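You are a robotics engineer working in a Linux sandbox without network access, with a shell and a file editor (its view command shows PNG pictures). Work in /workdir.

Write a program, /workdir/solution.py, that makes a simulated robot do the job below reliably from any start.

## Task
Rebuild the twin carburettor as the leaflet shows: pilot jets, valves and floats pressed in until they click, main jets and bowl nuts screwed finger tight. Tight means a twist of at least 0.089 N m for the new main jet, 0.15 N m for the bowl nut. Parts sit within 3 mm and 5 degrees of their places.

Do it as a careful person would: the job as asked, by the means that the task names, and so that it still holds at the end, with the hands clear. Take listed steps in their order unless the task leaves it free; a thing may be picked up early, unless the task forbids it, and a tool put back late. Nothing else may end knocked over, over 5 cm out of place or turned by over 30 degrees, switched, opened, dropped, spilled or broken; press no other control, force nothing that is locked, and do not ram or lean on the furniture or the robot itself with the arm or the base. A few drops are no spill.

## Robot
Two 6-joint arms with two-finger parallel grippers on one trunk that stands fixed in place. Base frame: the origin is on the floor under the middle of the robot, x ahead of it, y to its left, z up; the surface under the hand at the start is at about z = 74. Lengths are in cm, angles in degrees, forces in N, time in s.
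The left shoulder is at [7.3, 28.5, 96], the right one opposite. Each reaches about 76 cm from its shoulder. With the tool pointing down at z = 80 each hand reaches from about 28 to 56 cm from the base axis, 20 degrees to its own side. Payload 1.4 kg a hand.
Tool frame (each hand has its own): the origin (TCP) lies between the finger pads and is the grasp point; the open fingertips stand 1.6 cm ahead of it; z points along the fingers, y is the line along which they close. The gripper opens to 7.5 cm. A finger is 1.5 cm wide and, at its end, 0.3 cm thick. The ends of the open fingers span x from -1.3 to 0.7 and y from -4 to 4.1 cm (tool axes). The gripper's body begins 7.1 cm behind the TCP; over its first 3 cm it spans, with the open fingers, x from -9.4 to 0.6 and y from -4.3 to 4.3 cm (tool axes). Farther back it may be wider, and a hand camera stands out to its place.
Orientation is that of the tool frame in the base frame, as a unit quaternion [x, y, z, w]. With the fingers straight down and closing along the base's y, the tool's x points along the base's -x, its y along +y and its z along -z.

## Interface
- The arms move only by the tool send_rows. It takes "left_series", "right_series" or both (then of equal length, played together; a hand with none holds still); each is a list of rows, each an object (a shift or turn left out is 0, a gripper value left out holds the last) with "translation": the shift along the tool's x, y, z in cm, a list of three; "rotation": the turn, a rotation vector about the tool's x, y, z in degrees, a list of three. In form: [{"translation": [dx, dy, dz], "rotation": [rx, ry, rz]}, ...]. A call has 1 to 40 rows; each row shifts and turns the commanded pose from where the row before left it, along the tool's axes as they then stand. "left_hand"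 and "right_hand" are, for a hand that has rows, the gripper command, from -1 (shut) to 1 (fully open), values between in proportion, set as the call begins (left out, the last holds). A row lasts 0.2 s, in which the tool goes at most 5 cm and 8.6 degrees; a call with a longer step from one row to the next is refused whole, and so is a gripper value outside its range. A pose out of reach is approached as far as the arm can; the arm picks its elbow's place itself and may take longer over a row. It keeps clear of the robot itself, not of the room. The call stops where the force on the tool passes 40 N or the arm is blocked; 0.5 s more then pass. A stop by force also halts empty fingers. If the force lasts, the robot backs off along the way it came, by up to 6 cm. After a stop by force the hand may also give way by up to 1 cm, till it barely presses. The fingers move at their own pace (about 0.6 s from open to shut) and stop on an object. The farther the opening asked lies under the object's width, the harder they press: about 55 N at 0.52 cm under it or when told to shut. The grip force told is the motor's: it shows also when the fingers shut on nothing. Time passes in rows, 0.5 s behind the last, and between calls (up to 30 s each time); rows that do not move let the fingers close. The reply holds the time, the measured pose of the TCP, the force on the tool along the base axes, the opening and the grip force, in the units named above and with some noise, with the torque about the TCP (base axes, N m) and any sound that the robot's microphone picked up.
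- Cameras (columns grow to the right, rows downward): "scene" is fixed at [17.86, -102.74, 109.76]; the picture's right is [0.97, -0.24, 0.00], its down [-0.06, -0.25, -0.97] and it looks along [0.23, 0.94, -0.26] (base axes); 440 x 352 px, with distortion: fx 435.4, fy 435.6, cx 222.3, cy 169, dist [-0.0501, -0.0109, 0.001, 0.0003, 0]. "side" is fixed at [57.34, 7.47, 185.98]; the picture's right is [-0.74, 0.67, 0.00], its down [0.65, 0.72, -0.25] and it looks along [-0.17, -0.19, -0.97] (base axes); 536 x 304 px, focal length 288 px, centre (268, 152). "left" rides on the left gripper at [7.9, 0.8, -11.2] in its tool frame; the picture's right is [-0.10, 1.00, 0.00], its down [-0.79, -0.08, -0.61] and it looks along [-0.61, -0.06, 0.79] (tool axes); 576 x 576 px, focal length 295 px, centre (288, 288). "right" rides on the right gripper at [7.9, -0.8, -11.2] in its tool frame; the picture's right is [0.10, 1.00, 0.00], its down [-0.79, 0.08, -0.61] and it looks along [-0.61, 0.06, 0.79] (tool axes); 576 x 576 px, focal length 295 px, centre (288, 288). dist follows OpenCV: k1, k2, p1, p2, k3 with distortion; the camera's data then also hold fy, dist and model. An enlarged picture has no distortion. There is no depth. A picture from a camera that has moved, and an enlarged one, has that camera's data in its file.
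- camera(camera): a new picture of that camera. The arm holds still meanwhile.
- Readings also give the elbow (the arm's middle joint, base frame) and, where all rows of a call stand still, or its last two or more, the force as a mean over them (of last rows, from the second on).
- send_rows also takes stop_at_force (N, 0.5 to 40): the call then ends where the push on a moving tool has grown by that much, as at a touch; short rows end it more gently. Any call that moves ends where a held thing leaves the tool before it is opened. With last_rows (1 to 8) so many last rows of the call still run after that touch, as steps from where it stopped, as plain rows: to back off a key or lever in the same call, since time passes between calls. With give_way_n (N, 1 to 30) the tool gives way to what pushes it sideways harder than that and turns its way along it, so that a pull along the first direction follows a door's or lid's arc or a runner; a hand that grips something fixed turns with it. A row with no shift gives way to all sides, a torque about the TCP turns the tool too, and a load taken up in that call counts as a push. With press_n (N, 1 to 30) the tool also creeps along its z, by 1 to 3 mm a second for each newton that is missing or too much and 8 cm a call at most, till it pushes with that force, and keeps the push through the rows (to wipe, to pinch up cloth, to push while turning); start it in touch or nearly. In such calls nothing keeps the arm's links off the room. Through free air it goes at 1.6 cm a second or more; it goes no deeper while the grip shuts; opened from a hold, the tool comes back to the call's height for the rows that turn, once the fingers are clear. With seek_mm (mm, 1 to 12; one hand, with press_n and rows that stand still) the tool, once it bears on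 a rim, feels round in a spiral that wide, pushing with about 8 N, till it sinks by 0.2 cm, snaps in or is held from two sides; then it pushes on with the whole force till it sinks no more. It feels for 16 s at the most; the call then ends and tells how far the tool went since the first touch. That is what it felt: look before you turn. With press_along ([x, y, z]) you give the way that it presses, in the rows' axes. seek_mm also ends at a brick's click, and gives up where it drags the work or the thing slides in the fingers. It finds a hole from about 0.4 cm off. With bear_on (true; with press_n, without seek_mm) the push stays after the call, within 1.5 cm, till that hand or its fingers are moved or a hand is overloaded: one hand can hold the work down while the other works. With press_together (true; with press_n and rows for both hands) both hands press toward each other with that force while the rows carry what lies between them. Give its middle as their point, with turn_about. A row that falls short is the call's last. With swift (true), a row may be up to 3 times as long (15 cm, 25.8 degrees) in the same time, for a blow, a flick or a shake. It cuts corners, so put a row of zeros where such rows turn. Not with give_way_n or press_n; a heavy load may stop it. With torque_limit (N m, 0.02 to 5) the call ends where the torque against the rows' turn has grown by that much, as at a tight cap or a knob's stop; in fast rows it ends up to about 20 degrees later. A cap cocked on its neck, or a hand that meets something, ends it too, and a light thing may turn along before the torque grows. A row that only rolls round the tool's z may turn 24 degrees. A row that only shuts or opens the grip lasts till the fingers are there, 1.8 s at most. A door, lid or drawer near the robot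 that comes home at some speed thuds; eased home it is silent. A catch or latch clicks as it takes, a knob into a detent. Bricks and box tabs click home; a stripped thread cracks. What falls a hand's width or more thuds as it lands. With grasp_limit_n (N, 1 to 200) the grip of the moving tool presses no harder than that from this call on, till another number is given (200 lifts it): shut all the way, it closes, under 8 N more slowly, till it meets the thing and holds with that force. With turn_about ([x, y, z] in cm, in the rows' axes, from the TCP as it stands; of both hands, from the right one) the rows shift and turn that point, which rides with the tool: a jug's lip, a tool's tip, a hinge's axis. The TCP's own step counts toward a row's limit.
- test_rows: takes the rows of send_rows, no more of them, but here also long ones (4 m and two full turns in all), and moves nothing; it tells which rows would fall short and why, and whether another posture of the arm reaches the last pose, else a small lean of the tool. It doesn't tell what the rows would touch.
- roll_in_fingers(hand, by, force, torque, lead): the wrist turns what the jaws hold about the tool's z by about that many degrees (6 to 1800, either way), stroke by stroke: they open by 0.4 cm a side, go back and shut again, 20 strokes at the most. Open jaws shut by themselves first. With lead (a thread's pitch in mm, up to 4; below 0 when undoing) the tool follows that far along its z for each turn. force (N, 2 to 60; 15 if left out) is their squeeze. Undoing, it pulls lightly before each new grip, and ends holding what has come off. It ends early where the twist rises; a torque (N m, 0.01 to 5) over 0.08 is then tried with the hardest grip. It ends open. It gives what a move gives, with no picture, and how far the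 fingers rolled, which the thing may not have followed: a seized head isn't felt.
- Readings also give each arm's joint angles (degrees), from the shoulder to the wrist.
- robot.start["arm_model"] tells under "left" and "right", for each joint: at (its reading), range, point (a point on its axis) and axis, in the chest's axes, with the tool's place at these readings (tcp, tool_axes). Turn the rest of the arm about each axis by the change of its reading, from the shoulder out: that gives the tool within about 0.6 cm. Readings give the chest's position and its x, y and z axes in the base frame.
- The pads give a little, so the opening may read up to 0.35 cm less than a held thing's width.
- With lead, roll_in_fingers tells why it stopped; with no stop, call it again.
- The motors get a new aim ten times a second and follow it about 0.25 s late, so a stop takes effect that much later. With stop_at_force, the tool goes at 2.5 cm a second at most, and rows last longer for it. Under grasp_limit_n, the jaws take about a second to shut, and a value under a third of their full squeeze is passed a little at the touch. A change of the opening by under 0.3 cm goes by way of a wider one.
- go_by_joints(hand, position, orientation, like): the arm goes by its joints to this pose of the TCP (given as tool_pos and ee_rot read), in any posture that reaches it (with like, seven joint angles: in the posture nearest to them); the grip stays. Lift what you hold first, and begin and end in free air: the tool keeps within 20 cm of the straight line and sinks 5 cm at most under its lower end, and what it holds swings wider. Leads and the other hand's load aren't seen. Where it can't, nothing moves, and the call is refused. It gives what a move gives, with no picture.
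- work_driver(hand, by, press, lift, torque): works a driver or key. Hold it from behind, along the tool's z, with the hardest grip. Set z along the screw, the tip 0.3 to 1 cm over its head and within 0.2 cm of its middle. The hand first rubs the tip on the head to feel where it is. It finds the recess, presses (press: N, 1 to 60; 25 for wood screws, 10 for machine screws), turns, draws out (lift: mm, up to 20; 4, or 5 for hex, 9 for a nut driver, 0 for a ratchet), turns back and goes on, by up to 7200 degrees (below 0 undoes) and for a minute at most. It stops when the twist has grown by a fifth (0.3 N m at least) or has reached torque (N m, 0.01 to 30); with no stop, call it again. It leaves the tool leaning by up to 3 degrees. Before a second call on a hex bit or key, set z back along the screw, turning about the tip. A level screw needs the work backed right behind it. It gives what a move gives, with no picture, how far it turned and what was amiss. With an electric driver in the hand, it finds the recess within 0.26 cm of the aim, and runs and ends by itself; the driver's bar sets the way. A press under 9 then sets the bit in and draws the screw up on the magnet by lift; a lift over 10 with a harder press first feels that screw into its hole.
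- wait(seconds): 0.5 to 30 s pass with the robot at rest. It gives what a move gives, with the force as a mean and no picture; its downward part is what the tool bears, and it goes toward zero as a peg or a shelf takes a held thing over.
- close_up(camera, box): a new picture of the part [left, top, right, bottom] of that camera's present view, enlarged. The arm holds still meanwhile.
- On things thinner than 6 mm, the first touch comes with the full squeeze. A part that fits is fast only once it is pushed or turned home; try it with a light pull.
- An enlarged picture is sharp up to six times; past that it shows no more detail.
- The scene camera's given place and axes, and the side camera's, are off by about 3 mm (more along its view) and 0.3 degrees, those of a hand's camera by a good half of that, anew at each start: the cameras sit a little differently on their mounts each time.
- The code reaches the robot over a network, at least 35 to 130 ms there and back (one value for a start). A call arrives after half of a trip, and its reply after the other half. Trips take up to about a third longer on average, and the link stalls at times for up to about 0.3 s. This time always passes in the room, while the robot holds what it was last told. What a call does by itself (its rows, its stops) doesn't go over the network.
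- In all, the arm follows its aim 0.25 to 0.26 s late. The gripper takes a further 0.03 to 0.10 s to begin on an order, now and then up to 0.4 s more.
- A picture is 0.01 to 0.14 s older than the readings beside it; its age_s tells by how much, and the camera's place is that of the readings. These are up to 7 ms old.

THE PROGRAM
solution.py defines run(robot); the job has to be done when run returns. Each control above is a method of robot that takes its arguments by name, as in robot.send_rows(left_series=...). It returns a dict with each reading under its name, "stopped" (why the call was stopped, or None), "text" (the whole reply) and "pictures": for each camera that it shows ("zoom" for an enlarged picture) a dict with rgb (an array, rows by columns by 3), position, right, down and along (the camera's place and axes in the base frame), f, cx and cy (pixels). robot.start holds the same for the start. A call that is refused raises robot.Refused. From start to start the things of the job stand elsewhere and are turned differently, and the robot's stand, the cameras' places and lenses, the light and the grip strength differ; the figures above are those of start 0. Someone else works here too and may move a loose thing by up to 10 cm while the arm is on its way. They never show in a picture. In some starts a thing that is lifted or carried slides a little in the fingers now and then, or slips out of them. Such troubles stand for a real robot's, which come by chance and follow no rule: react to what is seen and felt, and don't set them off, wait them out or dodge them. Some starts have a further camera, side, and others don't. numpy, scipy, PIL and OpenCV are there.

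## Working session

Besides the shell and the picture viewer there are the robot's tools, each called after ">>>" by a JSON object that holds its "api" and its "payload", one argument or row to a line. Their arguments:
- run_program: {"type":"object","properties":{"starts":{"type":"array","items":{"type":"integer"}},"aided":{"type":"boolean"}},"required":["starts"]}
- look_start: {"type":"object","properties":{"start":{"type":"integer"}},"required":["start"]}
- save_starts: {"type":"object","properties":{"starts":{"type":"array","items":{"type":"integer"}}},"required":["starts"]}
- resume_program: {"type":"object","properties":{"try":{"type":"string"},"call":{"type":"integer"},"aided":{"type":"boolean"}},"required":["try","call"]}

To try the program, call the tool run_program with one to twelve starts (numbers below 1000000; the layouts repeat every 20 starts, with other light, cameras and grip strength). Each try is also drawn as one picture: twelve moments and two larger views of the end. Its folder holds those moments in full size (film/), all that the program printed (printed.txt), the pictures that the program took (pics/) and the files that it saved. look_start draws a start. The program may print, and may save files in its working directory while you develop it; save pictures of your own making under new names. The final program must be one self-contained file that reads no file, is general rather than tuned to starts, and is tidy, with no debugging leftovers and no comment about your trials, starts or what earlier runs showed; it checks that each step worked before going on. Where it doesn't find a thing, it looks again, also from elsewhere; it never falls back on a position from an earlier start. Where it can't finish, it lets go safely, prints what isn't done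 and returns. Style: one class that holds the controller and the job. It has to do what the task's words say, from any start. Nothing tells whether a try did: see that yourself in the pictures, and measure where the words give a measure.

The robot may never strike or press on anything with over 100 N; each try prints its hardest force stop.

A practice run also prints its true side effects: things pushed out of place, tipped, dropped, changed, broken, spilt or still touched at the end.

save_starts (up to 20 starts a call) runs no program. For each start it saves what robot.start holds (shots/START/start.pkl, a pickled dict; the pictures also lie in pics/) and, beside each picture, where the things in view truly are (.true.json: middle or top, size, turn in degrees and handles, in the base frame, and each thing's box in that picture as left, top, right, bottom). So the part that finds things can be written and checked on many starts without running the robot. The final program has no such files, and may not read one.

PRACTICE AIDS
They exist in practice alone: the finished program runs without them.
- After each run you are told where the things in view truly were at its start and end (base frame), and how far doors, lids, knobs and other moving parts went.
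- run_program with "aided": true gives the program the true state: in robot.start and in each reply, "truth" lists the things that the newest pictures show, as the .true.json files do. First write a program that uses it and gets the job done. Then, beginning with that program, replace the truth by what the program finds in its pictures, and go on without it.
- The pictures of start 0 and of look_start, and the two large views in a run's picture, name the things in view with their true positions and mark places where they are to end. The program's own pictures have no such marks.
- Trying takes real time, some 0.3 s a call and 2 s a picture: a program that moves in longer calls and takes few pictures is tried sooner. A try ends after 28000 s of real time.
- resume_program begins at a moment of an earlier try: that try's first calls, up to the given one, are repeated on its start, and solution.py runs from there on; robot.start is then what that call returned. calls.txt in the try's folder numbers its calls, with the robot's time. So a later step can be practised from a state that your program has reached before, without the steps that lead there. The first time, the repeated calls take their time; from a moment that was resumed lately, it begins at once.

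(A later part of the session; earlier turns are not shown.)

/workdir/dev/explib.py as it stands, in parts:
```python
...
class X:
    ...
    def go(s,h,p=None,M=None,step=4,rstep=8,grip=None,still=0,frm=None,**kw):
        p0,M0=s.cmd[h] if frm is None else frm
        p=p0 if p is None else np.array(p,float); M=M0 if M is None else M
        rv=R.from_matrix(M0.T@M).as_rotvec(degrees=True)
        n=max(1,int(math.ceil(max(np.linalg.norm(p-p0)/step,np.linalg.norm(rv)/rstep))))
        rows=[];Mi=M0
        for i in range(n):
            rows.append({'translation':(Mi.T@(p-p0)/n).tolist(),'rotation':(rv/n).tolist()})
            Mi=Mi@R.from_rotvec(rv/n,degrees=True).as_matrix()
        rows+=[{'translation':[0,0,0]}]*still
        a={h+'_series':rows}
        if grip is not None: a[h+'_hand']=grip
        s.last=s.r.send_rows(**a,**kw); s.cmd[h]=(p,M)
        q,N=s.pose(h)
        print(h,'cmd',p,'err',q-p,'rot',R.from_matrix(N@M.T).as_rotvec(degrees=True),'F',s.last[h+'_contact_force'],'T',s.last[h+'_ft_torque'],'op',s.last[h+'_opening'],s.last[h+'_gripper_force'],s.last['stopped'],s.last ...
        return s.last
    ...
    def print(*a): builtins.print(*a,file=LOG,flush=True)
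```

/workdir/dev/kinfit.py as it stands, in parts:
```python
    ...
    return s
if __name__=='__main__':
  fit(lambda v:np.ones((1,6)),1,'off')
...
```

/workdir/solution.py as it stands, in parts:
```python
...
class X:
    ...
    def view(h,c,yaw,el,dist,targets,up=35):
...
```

View /workdir/pics/m.jpg

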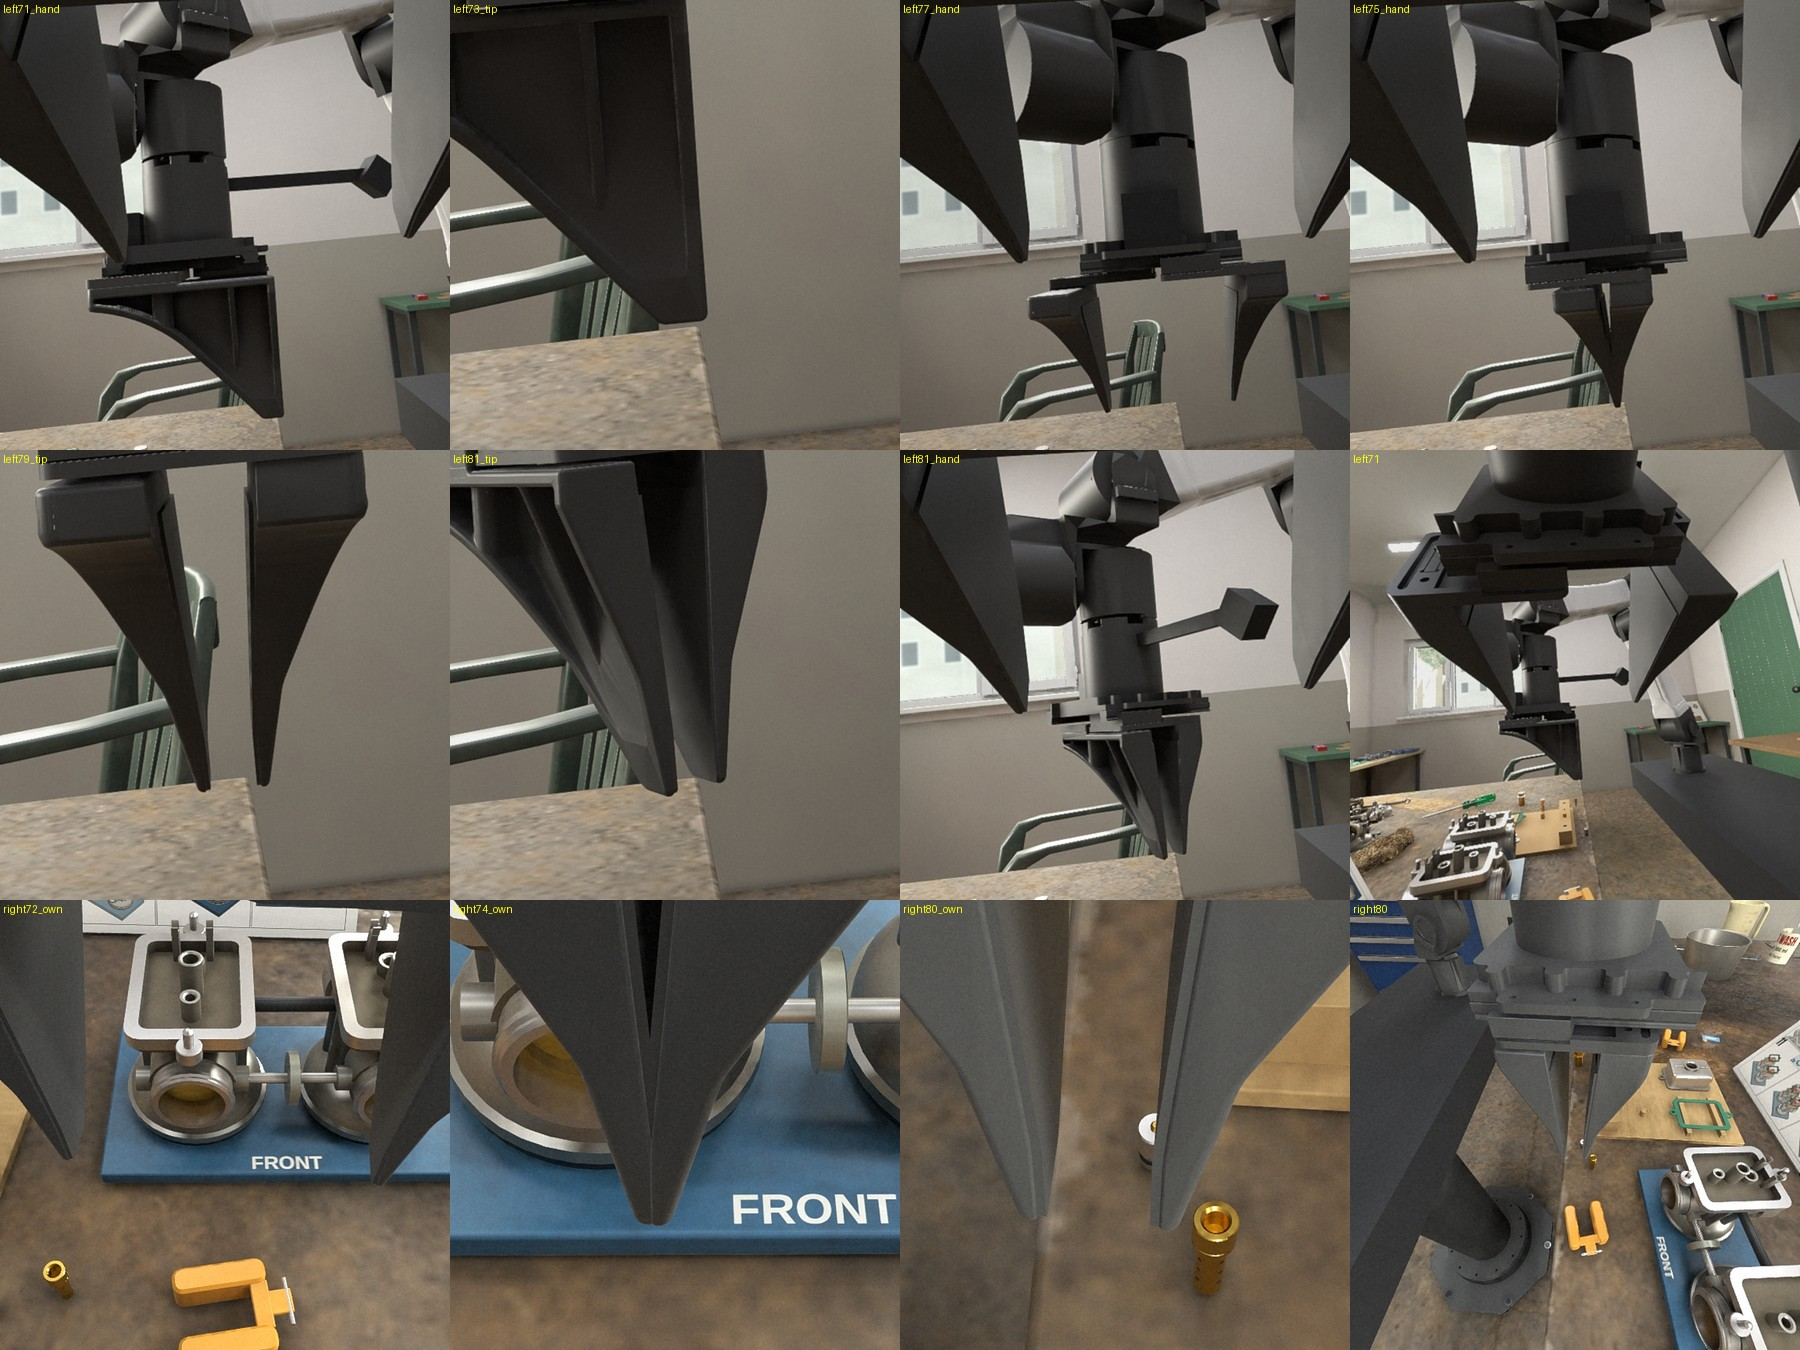

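View /workdir/pics/m2.jpg

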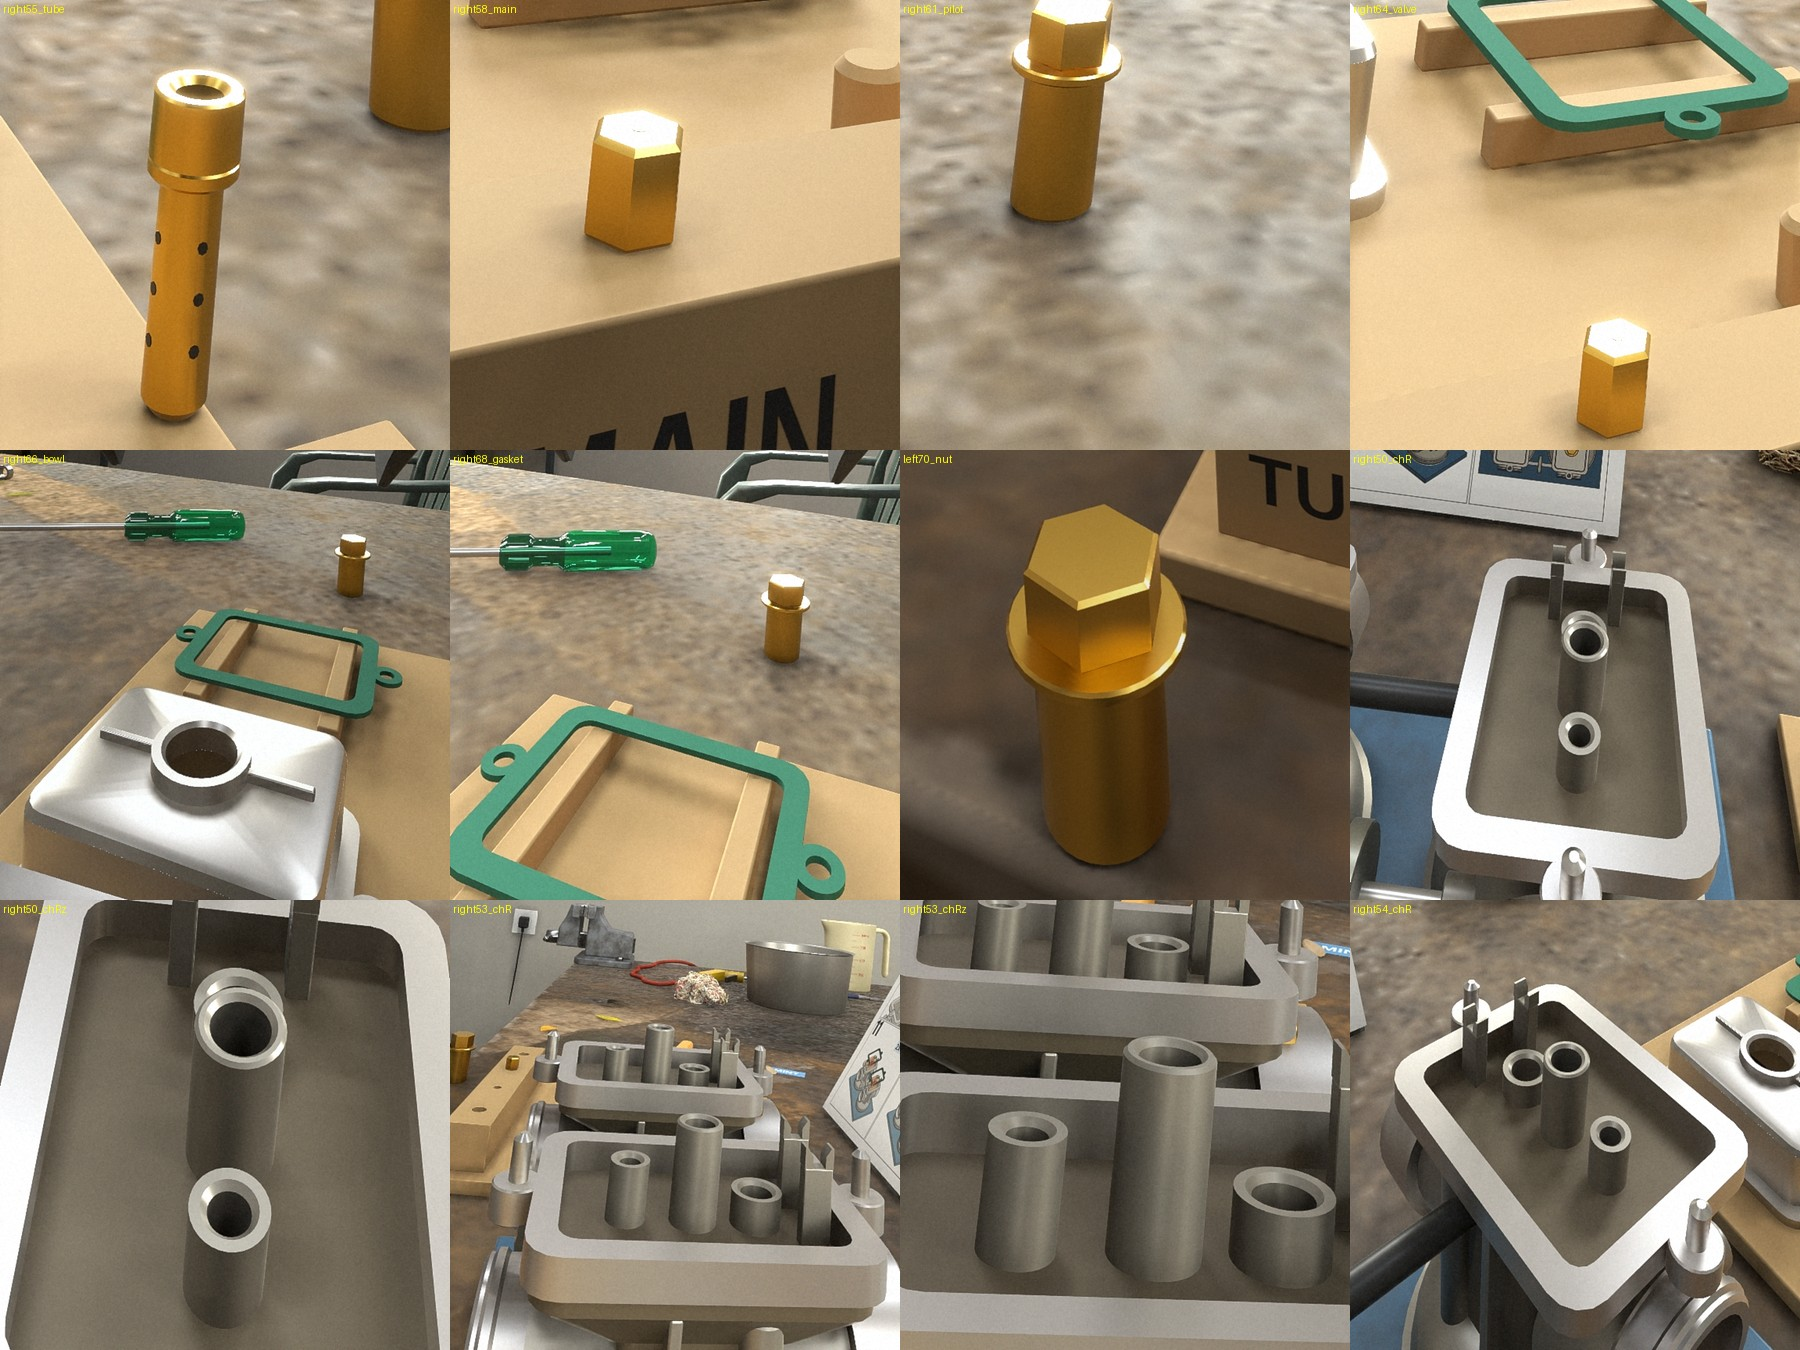

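```bash
cd /workdir
mkdir -p src; cat > src/a_geometry.py <<'E'
"""Rebuilds the twin carburettor in the leaflet's order.

Lengths are in cm. Poses are 4 x 4 matrices. Angles are in degrees, except joint vectors (radians).
"""
import itertools
import math
from types import SimpleNamespace as Record

import cv2
import numpy as np
from scipy.spatial.transform import Rotation

HANDS = ("left", "right")
BENCH = 74.0
UP = np.array([0.0, 0.0, 1.0])


# ---------------------------------------------------------------- poses

def shift(x=0.0, y=0.0, z=0.0):
    pose = np.eye(4)
    pose[:3, 3] = x, y, z
    return pose


def turn(axis, degrees):
    i, j = {"x": (1, 2), "y": (2, 0), "z": (0, 1)}[axis]
    c, s = math.cos(math.radians(degrees)), math.sin(math.radians(degrees))
    pose = np.eye(4)
    pose[i, i], pose[i, j], pose[j, i], pose[j, j] = c, -s, s, c
    return pose


def inverse(pose):
    back = np.eye(4)
    back[:3, :3] = pose[:3, :3].T
    back[:3, 3] = -pose[:3, 3] @ pose[:3, :3]
    return back


def apply(pose, points):
    return np.asarray(points, float) @ pose[:3, :3].T + pose[:3, 3]


def length(vectors):
    return np.sqrt(np.sum(np.square(vectors), axis=-1))


def unit(vectors):
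    return vectors / (length(vectors)[..., None] + 1e-12)


def wrap(degrees, period=360.0):
    return (degrees + period / 2) % period - period / 2


def heading(vector):
    return math.degrees(math.atan2(vector[1], vector[0]))


def angle(a, b):
    return math.degrees(math.acos(min(1.0, max(-1.0, float(unit(a) @ unit(b))))))


def nudged(pose, step):
    """The pose shifted by step[:3] and turned by the rotation vector step[3:], in its own axes."""
    change = shift(*step[:3])
    change[:3, :3] = cv2.Rodrigues(np.radians(np.asarray(step[3:], float)))[0]
    return pose @ change


def offset(origin, pose):
    """The step with which nudged() leads from origin to pose."""
    change = inverse(origin) @ pose
    return np.r_[change[:3, 3], Rotation.from_matrix(change[:3, :3]).as_rotvec(degrees=True)]


def blend(start, end, count):
    step = offset(start, end)
    return [nudged(start, step * (i + 1) / count) for i in range(count)]


def aimed(pose, axis):
    """The pose turned the shortest way so that its z lies along axis."""
    local = unit(axis @ pose[:3, :3])
    return nudged(pose, np.r_[0, 0, 0, unit(np.cross(UP, local)) * angle(UP, local)])


# ---------------------------------------------------------------- arms

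ARM_BASE = {"left": np.array([6.0, 30.0, 96.0]), "right": np.array([6.0, -30.0, 96.0])}
LINKS = [((0, 0, 0), "z"), ((2, 0, 0), "y"), ((0, 0, 26.4), "y"), ((24.5, 0, 6), "y"), ((7.4, 0, 0), "z"),
         ((0, 0, 0), "x")]
FLANGE = shift(16.635, 0, -4.4) @ turn("y", 90)
JOINT_RANGE = np.radians([[-148, 148], [-88, 118], [-72, 85], [-88, 88], [-88, 88], [-118, 118]])


def joint_frames(hand, joints):
    pose, frames = shift(*ARM_BASE[hand]), []
    for (link, axis), value in zip(LINKS, np.degrees(joints)):
        step = turn(axis, value)
        step[:3, 3] = link
        pose = pose @ step
        frames.append(pose)
    return frames


def forward(hand, joints):
    return joint_frames(hand, joints)[-1] @ FLANGE


def backward(hand, tool):
    """Joint angles for a tool pose; beyond reach the elbow's angle lies outside its range."""
    wrist = tool @ inverse(FLANGE)
    x, y, z = wrist[:3, 3] - ARM_BASE[hand]
    swing = math.atan2(y, x)
    axes = turn("z", -math.degrees(swing)) @ wrist
    slope = math.atan2(-axes[2, 0], axes[0, 0])
    out, up = math.hypot(x, y) - 2 - 7.4 * math.cos(slope), z + 7.4 * math.sin(slope)
    upper, lower = 26.4, math.hypot(24.5, 6)
    bend = math.acos(min(1.0, max(-1.0, (out ** 2 + up ** 2 - upper ** 2 - lower ** 2) / (2 * upper * lower))))
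    shoulder = math.atan2(out, up) - math.atan2(lower * math.sin(bend), upper + lower * math.cos(bend))
    elbow = bend - math.atan2(24.5, 6)
    return np.array([swing, shoulder, elbow, slope - shoulder - elbow, math.asin(min(1.0, max(-1.0, axes[1, 0]))),
                     math.atan2(-axes[1, 2], axes[1, 1])])


def joint_margin(joints):
    return math.degrees(min((joints - JOINT_RANGE[:, 0]).min(), (JOINT_RANGE[:, 1] - joints).min()))


def weight_torques(joints):
    """Torques (N m) of the arm's own weight about the shoulder, the elbow and the first two wrist joints."""
    shoulder, forearm, slope = np.cumsum(joints[1:4])
    wrist = (1.05 + 0.69 * math.cos(joints[4])) * math.cos(slope)
    elbow = wrist + 4.95 * math.cos(forearm) + 1.21 * math.sin(forearm)
    return np.array([0, elbow + 8.5 * math.sin(shoulder), elbow, wrist,
                     -0.69 * math.sin(joints[4]) * math.sin(slope), 0])


# ---------------------------------------------------------------- pictures

def camera_pose(picture):
    pose = shift(*picture["position"])
    axes = np.column_stack([picture["right"], picture["down"], picture["along"]])
    pose[:3, :3] = Rotation.from_matrix(axes).as_matrix()
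    return pose


def project(view, points):
    local = (np.asarray(points, float) - view.pose[:3, 3]) @ view.pose[:3, :3]
    return view.centre + view.f * local[..., :2] / np.maximum(local[..., 2:], 0.5)


def cast(view, pixels, height):
    """Where the rays through these pixels meet the level plane at that height."""
    flat = (np.asarray(pixels, float) - view.centre) / view.f
    rays = flat @ view.pose[:3, :2].T + view.pose[:3, 2]
    return view.pose[:3, 3] + rays * (height - view.pose[2, 3]) / np.minimum(rays[..., 2:], -1e-3)


def from_above(view, image, height, corner, size, cell):
    """The image redrawn on a level grid at that height; columns run along x and rows along y."""
    lens = np.array([[view.f, 0, view.centre[0]], [0, view.f, view.centre[1]], [0, 0, 1]])
    grid = np.array([[cell, 0, corner[0]], [0, cell, corner[1]], [0, 0, height], [0, 0, 1]])
    return cv2.warpPerspective(image, lens @ inverse(view.pose)[:3] @ grid, size,
                               flags=cv2.INTER_LINEAR | cv2.WARP_INVERSE_MAP)
E
cat > dev/cal2.py <<'E'
import sys,glob,pickle;sys.path[:0]=['src','dev']
from a_geometry import *
import explib
np.set_printoptions(precision=3,suppress=True,linewidth=170)
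MOUNT={'left':nudged(np.eye(4),[7.875,.794,-11.305,-28.41,-31.335,91.783]),'right':nudged(np.eye(4),[7.887,-.733,-11.237,-30.56,-27.693,81.106])}
def mkview(f):
    d=pickle.load(open(f,'rb'));p=d['pic'];h='left' if 'left' in f.split('/')[-1] else 'right'
    v=Record(name=f,hand=h,rgb=p['rgb'],f=p['f'],centre=np.array([p['cx'],p['cy']])-.5,pose=camera_pose(p),read=d['read'],truth=d['truth'])
    v.q=backward(h,v.pose@inverse(MOUNT[h]));v.g=weight_torques(v.q);v.opening=d['read'][h+'_opening'];return v
def load(d):
    V=[mkview(f) for f in sorted(glob.glob(d+'/*[0-9][0-9].pkl'))]
    for i,v in enumerate(V):
        d=v.q-V[i-1].q;v.dq=np.where(abs(d)>.005,np.sign(d),getattr(V[i-1],'dq',np.zeros(6))) if V[i-1].hand==v.hand else np.zeros(6)
    return V
CELL=.08;CORNER=(15,-70);SIZE=(700,1700)
def matches(V):
    m=np.full((576,576),255,np.uint8);m[225:,50:540]=0
    for v in V:
        g=cv2.cvtColor(v.rgb,cv2.COLOR_RGB2GRAY).astype(np.float32)
        o=np.log(from_above(v,g,74,CORNER,SIZE,CELL)+10);k=from_above(v,m,74,CORNER,SIZE,CELL)
        yy,xx=np.mgrid[:SIZE[1],:SIZE[0]];k[np.hypot(xx*CELL+CORNER[0]-v.pose[0,3],yy*CELL+CORNER[1]-v.pose[1,3])>1.3*(v.pose[2,3]-74)]=0
        v.o=np.clip(128+500*(cv2.GaussianBlur(o,(0,0),1.2)-cv2.GaussianBlur(o,(0,0),5)),0,255).astype(np.uint8);v.k=cv2.erode(k,np.ones((45,45),np.uint8))>250
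        v.k&=cv2.dilate((abs(v.o.astype(int)-128)>70).astype(np.uint8),np.ones((31,31),np.uint8))==0
    out=[]
    for i,a in enumerate(V):
        for j,b in enumerate(V[:i]):
            ys,xs=np.nonzero((a.k&b.k)[::30,::30])
            if len(xs)<8: continue
            P=np.float32(np.c_[xs,ys]*30);Q,st,er=cv2.calcOpticalFlowPyrLK(a.o,b.o,P,None,winSize=(31,31),maxLevel=1)
            nc=np.array([cv2.matchTemplate(cv2.getRectSubPix(a.o,(31,31),tuple(p)),cv2.getRectSubPix(b.o,(31,31),tuple(np.clip(q,0,[690,1690]).astype(float))),cv2.TM_CCOEFF_NORMED)[0,0] for p,q in zip(P,Q)])
            ok=(st.ravel()>0)&(nc>.85)
            if ok.sum()<5: continue
            w=lambda P:np.c_[P*CELL+CORNER,np.full(len(P),74.)]
            out+=[(i,j,*u,*t) for u,t in zip((project(a,w(P[ok]))-a.centre)/a.f,(project(b,w(Q[ok]))-b.centre)/b.f)]
    return np.array(out)
def gaps(poses,M,z):
    def c(i,u):
        T=poses[i.astype(int)];r=T[:,:3,0]*u[:,:1]+T[:,:3,1]*u[:,1:]+T[:,:3,2];return T[:,:2,3]+r[:,:2]*((z-T[:,2,3])/r[:,2])[:,None]
    return (c(M[:,0],M[:,2:4])-c(M[:,1],M[:,4:6]))*(60/(poses[M[:,0].astype(int),2,3]+poses[M[:,1].astype(int),2,3]-2*z))[:,None]
def solve(V,M,feat,nf,x0,label,its=5):
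    F=[feat(v) for v in V]
    def poses(x):
        y=dict(zip(HANDS,x[3:].reshape(2,-1)));G=shift(40,0,74)@nudged(np.eye(4),[0,0,x[0],x[1],x[2],0])@shift(-40,0,-74)
        return np.array([G@nudged(forward(v.hand,v.q+np.radians((y[v.hand][6:].reshape(nf,6)*f).sum(0)))@shift(*MOUNT[v.hand][:3,3]),y[v.hand][:6])@shift(*-MOUNT[v.hand][:3,3])@MOUNT[v.hand] for v,f in zip(V,F)])
    x=np.zeros((2,nf+1,6));x[:,1]=x0;x=np.r_[0,0,0,x.ravel()];pw=np.r_[1,1,1,np.tile(np.r_[[30.]*6,[.05]*6,[1]*6*(nf-1)],2)]*.01
    for it in range(its):
        e=gaps(poses(x),M,74);w=np.repeat(1/np.sqrt(1+(length(e)/(2*np.median(length(e))))**2),2)
        J=np.array([(gaps(poses(x+d*1e-3),M,74)-e).ravel()*w/1e-3 for d in np.eye(len(x))]).T
        x-=np.linalg.solve(J.T@J+np.diag(pw)*20,J.T@(e.ravel()*w)+pw*x*20)
    print(label,len(M),'median gap mm',np.median(length(e))*10,'z,tilt',x[:3]);print(x[3:].reshape(2,-1,6).transpose(1,0,2).reshape(-1,12))
    return poses(x),x
if __name__=='__main__':
    s=sys.argv[1];V=load('runs/005_start'+s)+(load('runs/008_start0') if s=='0' else [])
    x0={'0':[[-0.36,0.71,-0.33,-1.27,1.41,5.16],[1.54,0.47,-0.02,-1.85,-3.21,0.53]],'13':[[.87,.57,.46,1.92,-1.31,5.33],[1.3,.55,-.05,.84,-1.82,.41]]}[s]
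    for v in V: v.pose=forward(v.hand,v.q+np.radians(x0[v.hand=='right']))@MOUNT[v.hand]
    one=np.ones(6)
    for rep in range(2):
        M=matches(V);P,x=solve(V,M,lambda v:one[None],1,x0,'off')
        for v,p in zip(V,P): v.pose=p
    M=matches(V);pickle.dump(M,open(f'/tmp/M{s}.p','wb'))
    P,x=solve(V,M,lambda v:np.array([one,v.g,v.dq]),3,x0,'off g dir')
    P,x=solve(V,M,lambda v:np.array([one,v.g,v.dq,np.tanh(v.g/.15)*[0,1,0,1,1,0],v.q]),5,x0,'off g dir tanh q')
    pickle.dump({v.name:p for v,p in zip(V,P)},open(f'dev/poses{s}.p','wb'))
E
export OMP_NUM_THREADS=1 OPENBLAS_NUM_THREADS=1; time (python3 dev/cal2.py 0 > /tmp/a & python3 dev/cal2.py 13 > /tmp/b; wait); cat /tmp/a /tmp/b
python3 - <<'E'
import sys;sys.path[:0]=['src','dev']
from cal2 import *
for h in HANDS:
    L=[]
    for s in range(20):
        d=pickle.load(open(f'shots/{s}/start.pkl','rb'));T=shift(*d[h+'_tool_pos']);T[:3,:3]=Rotation.from_quat(d[h+'_ee_rot']).as_matrix()
        L.append(offset(T,camera_pose(d['pictures'][h])))
    print(np.mean(L,0),np.std(L,0))
E
```

```text
off 6537 median gap mm 1.3401330727627006 z,tilt [-0.128 -0.154  0.105]
[[-0.    -0.105 -0.313 -0.095 -0.079  0.032  0.075  0.006 -0.644  0.002 -0.017 -0.002]
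 [-0.212  0.228 -0.105 -1.423  1.337  5.371  1.784  0.178 -0.283 -1.745 -3.419  0.414]]
off 7936 median gap mm 1.2713578277881852 z,tilt [-0.092 -0.126  0.174]
[[ 0.007 -0.111 -0.311 -0.101 -0.095  0.033  0.068 -0.009 -0.666 -0.023  0.004  0.002]
 [-0.247  0.173 -0.055 -1.407  1.338  5.359  1.826  0.122 -0.241 -1.772 -3.432  0.42 ]]
off g dir 7910 median gap mm 0.7055448384180507 z,tilt [ 0.129 -0.008 -0.078]
[[-0.015 -0.039 -0.09   0.038 -0.034  0.017  0.099 -0.021 -0.339 -0.061 -0.096  0.004]
 [-0.392  0.303 -0.097 -1.416  1.35   5.341  1.473 -0.373  0.084 -1.728 -3.31   0.279]
 [ 0.    -0.003 -0.033  0.213  0.495  0.     0.     0.027 -0.021  0.257  0.487  0.   ]
 [-0.104  0.011 -0.    -0.035 -0.035 -0.029 -0.102 -0.003  0.    -0.001 -0.042 -0.028]]
off g dir tanh q 7910 median gap mm 0.6226054209499893 z,tilt [ 0.334 -0.043 -0.313]
[[ 0.006 -0.012 -0.053  0.079 -0.067  0.012  0.106 -0.031 -0.097 -0.067 -0.036  0.006]
 [-0.367 -0.206 -0.313 -2.374  1.356  5.344  1.358  0.14  -1.31  -0.956 -3.27   0.288]
 [ 0.     0.092  0.004  0.405  0.162  0.     0.    -0.011  0.086  0.089  0.289  0.   ]
 [-0.104 -0.008 -0.003 -0.018 -0.027 -0.023 -0.101 -0.009 -0.002 -0.008 -0.039 -0.028]
 [ 0.    -0.01   0.     0.158  0.229  0.     0.     0.007  0.     0.1    0.009  0.   ]
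 [-0.065 -0.164  0.501  0.602  0.478 -0.035  0.051  0.525  0.255 -0.161 -0.413 -0.001]]
off 10048 median gap mm 1.0261064611820294 z,tilt [ 0.264 -0.103 -0.58 ]
[[ 0.137  0.024 -0.486 -0.128 -0.014  0.006 -0.006  0.008 -0.331  0.056  0.271 -0.001]
 [ 0.824  0.876  0.435  1.672 -1.165  5.335  1.173  0.36   0.397  0.437 -1.902  0.462]]
off 10331 median gap mm 1.0246351703847958 z,tilt [ 0.264 -0.079 -0.582]
[[ 0.134  0.01  -0.471 -0.161  0.012  0.009 -0.009  0.006 -0.337  0.051  0.274 -0.001]
 [ 0.821  0.777  0.511  1.64  -1.162  5.324  1.171  0.359  0.386  0.452 -1.906  0.46 ]]
off g dir 10357 median gap mm 0.6000196798641936 z,tilt [ 0.265  0.15  -0.589]
[[ 0.219  0.053 -0.25  -0.089 -0.111  0.001 -0.036 -0.002 -0.309  0.033  0.225  0.002]
 [ 0.675  1.038  0.058  2.159 -1.165  5.333  1.159  0.275  0.026  0.52  -1.882  0.364]
 [ 0.    -0.018 -0.048  0.401  0.772  0.     0.     0.029  0.071 -0.028  0.267  0.   ]
 [-0.114  0.032  0.033  0.01  -0.032 -0.001 -0.106 -0.008 -0.006 -0.003 -0.007 -0.015]]
off g dir tanh q 10357 median gap mm 0.4997507067204659 z,tilt [ 0.202  0.08  -0.639]
[[ 0.192  0.048 -0.132 -0.111 -0.111  0.001  0.023 -0.009 -0.086  0.036  0.214  0.002]
 [ 0.836  0.06  -0.513  2.315 -1.182  5.355  1.17   0.098 -0.598  1.67  -1.858  0.39 ]
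 [ 0.     0.088  0.012  0.232 -0.004  0.     0.     0.055  0.022 -0.131 -0.37   0.   ]
 [-0.112 -0.005 -0.002 -0.008 -0.019 -0.034 -0.11  -0.007 -0.01  -0.003 -0.005 -0.022]
 [ 0.     0.003  0.     0.168  0.209  0.     0.     0.005  0.     0.154  0.22   0.   ]
 [ 0.062 -0.002  0.464  0.213 -0.023  0.05   0.071 -0.168  0.1   -0.343  0.081  0.007]]
[  7.902   0.78  -11.324 -28.44  -31.327  91.757] [0.028 0.031 0.021 0.075 0.073 0.06 ]
[  7.896  -0.774 -11.234 -30.553 -27.722  81.066] [0.04  0.055 0.013 0.066 0.083 0.069]
real	0m45.336s
user	1m21.384s
sys	0m1.901s
```

```bash
cd /workdir; cat > dev/cal3.py <<'E'
import sys;sys.path[:0]=['src','dev']
from cal2 import *
import scipy.sparse as sp
s=sys.argv[1];V=load('runs/005_start'+s)+(load('runs/008_start0') if s=='0' else [])
D=pickle.load(open(f'dev/poses{s}.p','rb'));P=np.array([D[v.name] for v in V]);P0=P.copy();n=len(V)
for rep in range(2):
  for v,p in zip(V,P): v.pose=p
  M=matches(V)
  for it in range(8):
    e=gaps(P,M,74);w=1/np.sqrt(1+(length(e)/(1.5*np.median(length(e))))**2)
    J=sp.csr_matrix((2*len(M),6*n))
    for k in range(6):
        Pk=np.array([nudged(p,np.eye(6)[k]*1e-3) for p in P])
        for side in (0,1):
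            M2=M.copy();M2[:,side]+=n
            d=(gaps(np.r_[P,Pk],M2,74)-e)*w[:,None]/1e-3
            J=J+sp.csr_matrix((d.ravel(),(np.arange(2*len(M)),np.repeat(M[:,side].astype(int)*6+k,2))),shape=J.shape)
    pw=np.tile([.1,.1,.1,.03,.03,.03],n);x=np.array([offset(a,b) for a,b in zip(P0,P)]).ravel()
    dx=-np.linalg.solve((J.T@J).toarray()+np.diag(pw),J.T@(e*w[:,None]).ravel()+pw*x);P=np.array([nudged(p,d) for p,d in zip(P,dx.reshape(-1,6))])
  print('free median mm',np.median(length(e))*10)
cnt=np.bincount(M[:,:2].astype(int).ravel(),minlength=n)
x=np.array([offset(a,b) for a,b in zip(P0,P)]);print(x[cnt>100].std(0))
pickle.dump({v.name:p for v,p in zip(V,P)},open(f'dev/free{s}.p','wb'))
import cv2
im=np.full((440,1500,3),255,np.uint8)
for r,h in enumerate(HANDS):
    I=[i for i,v in enumerate(V) if v.hand==h and cnt[i]>100]
    dq=np.degrees([backward(h,P[i]@inverse(MOUNT[h]))-backward(h,P0[i]@inverse(MOUNT[h])) for i in I]);q=np.degrees([V[i].q for i in I]);print(h,len(I),dq.std(0), (P[I,:3,3]-P0[I,:3,3]).std(0))
    for k in range(6):
        # periodogram
        best=[]
        for fr in np.arange(1,40,.5):
            A=np.c_[np.sin(np.radians(q[:,k])*fr),np.cos(np.radians(q[:,k])*fr),np.ones(len(q))];c,*_=np.linalg.lstsq(A,dq[:,k],rcond=None);best.append((round(float((dq[:,k]-A@c).std()),3),float(fr)))
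        print(k,sorted(best)[:2],end=';')
    print()
E
export OMP_NUM_THREADS=1 OPENBLAS_NUM_THREADS=1; time (python3 dev/cal3.py 0 > /tmp/a & python3 dev/cal3.py 13 > /tmp/b; wait); cat /tmp/a /tmp/b
```

```text
free median mm 0.19843145231013073
free median mm 0.20973827281937088
[0.074 0.086 0.065 0.107 0.104 0.142]
left 28 [0.192 0.257 0.478 0.429 0.195 0.152] [0.067 0.1   0.126]
0 [(0.164, 38.5), (0.165, 38.0)];1 [(0.219, 32.0), (0.221, 31.5)];2 [(0.399, 16.0), (0.401, 16.5)];3 [(0.407, 27.0), (0.407, 27.5)];4 [(0.176, 1.0), (0.177, 1.5)];5 [(0.13, 16.0), (0.131, 15.5)];
right 35 [0.11  0.151 0.199 0.15  0.104 0.119] [0.048 0.052 0.042]
0 [(0.097, 1.0), (0.097, 1.5)];1 [(0.134, 1.0), (0.134, 1.5)];2 [(0.179, 1.0), (0.179, 1.5)];3 [(0.115, 1.0), (0.115, 1.5)];4 [(0.088, 13.0), (0.088, 13.5)];5 [(0.103, 1.0), (0.104, 1.5)];
free median mm 0.1454422903429416
free median mm 0.14903856693605125
[0.05  0.038 0.039 0.064 0.068 0.055]
left 16 [0.081 0.103 0.162 0.156 0.052 0.089] [0.034 0.046 0.039]
0 [(0.056, 3.0), (0.057, 2.0)];1 [(0.093, 19.5), (0.093, 20.0)];2 [(0.142, 25.0), (0.143, 24.5)];3 [(0.125, 39.5), (0.129, 1.0)];4 [(0.047, 1.0), (0.047, 1.5)];5 [(0.066, 11.0), (0.067, 10.5)];
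right 38 [0.163 0.143 0.161 0.107 0.132 0.132] [0.053 0.05  0.025]
0 [(0.152, 25.0), (0.152, 25.5)];1 [(0.121, 1.0), (0.122, 1.5)];2 [(0.135, 1.0), (0.136, 1.5)];3 [(0.102, 7.0), (0.102, 7.5)];4 [(0.129, 1.0), (0.129, 1.5)];5 [(0.093, 1.0), (0.094, 1.5)];
real	0m27.403s
user	0m49.513s
sys	0m1.414s
```

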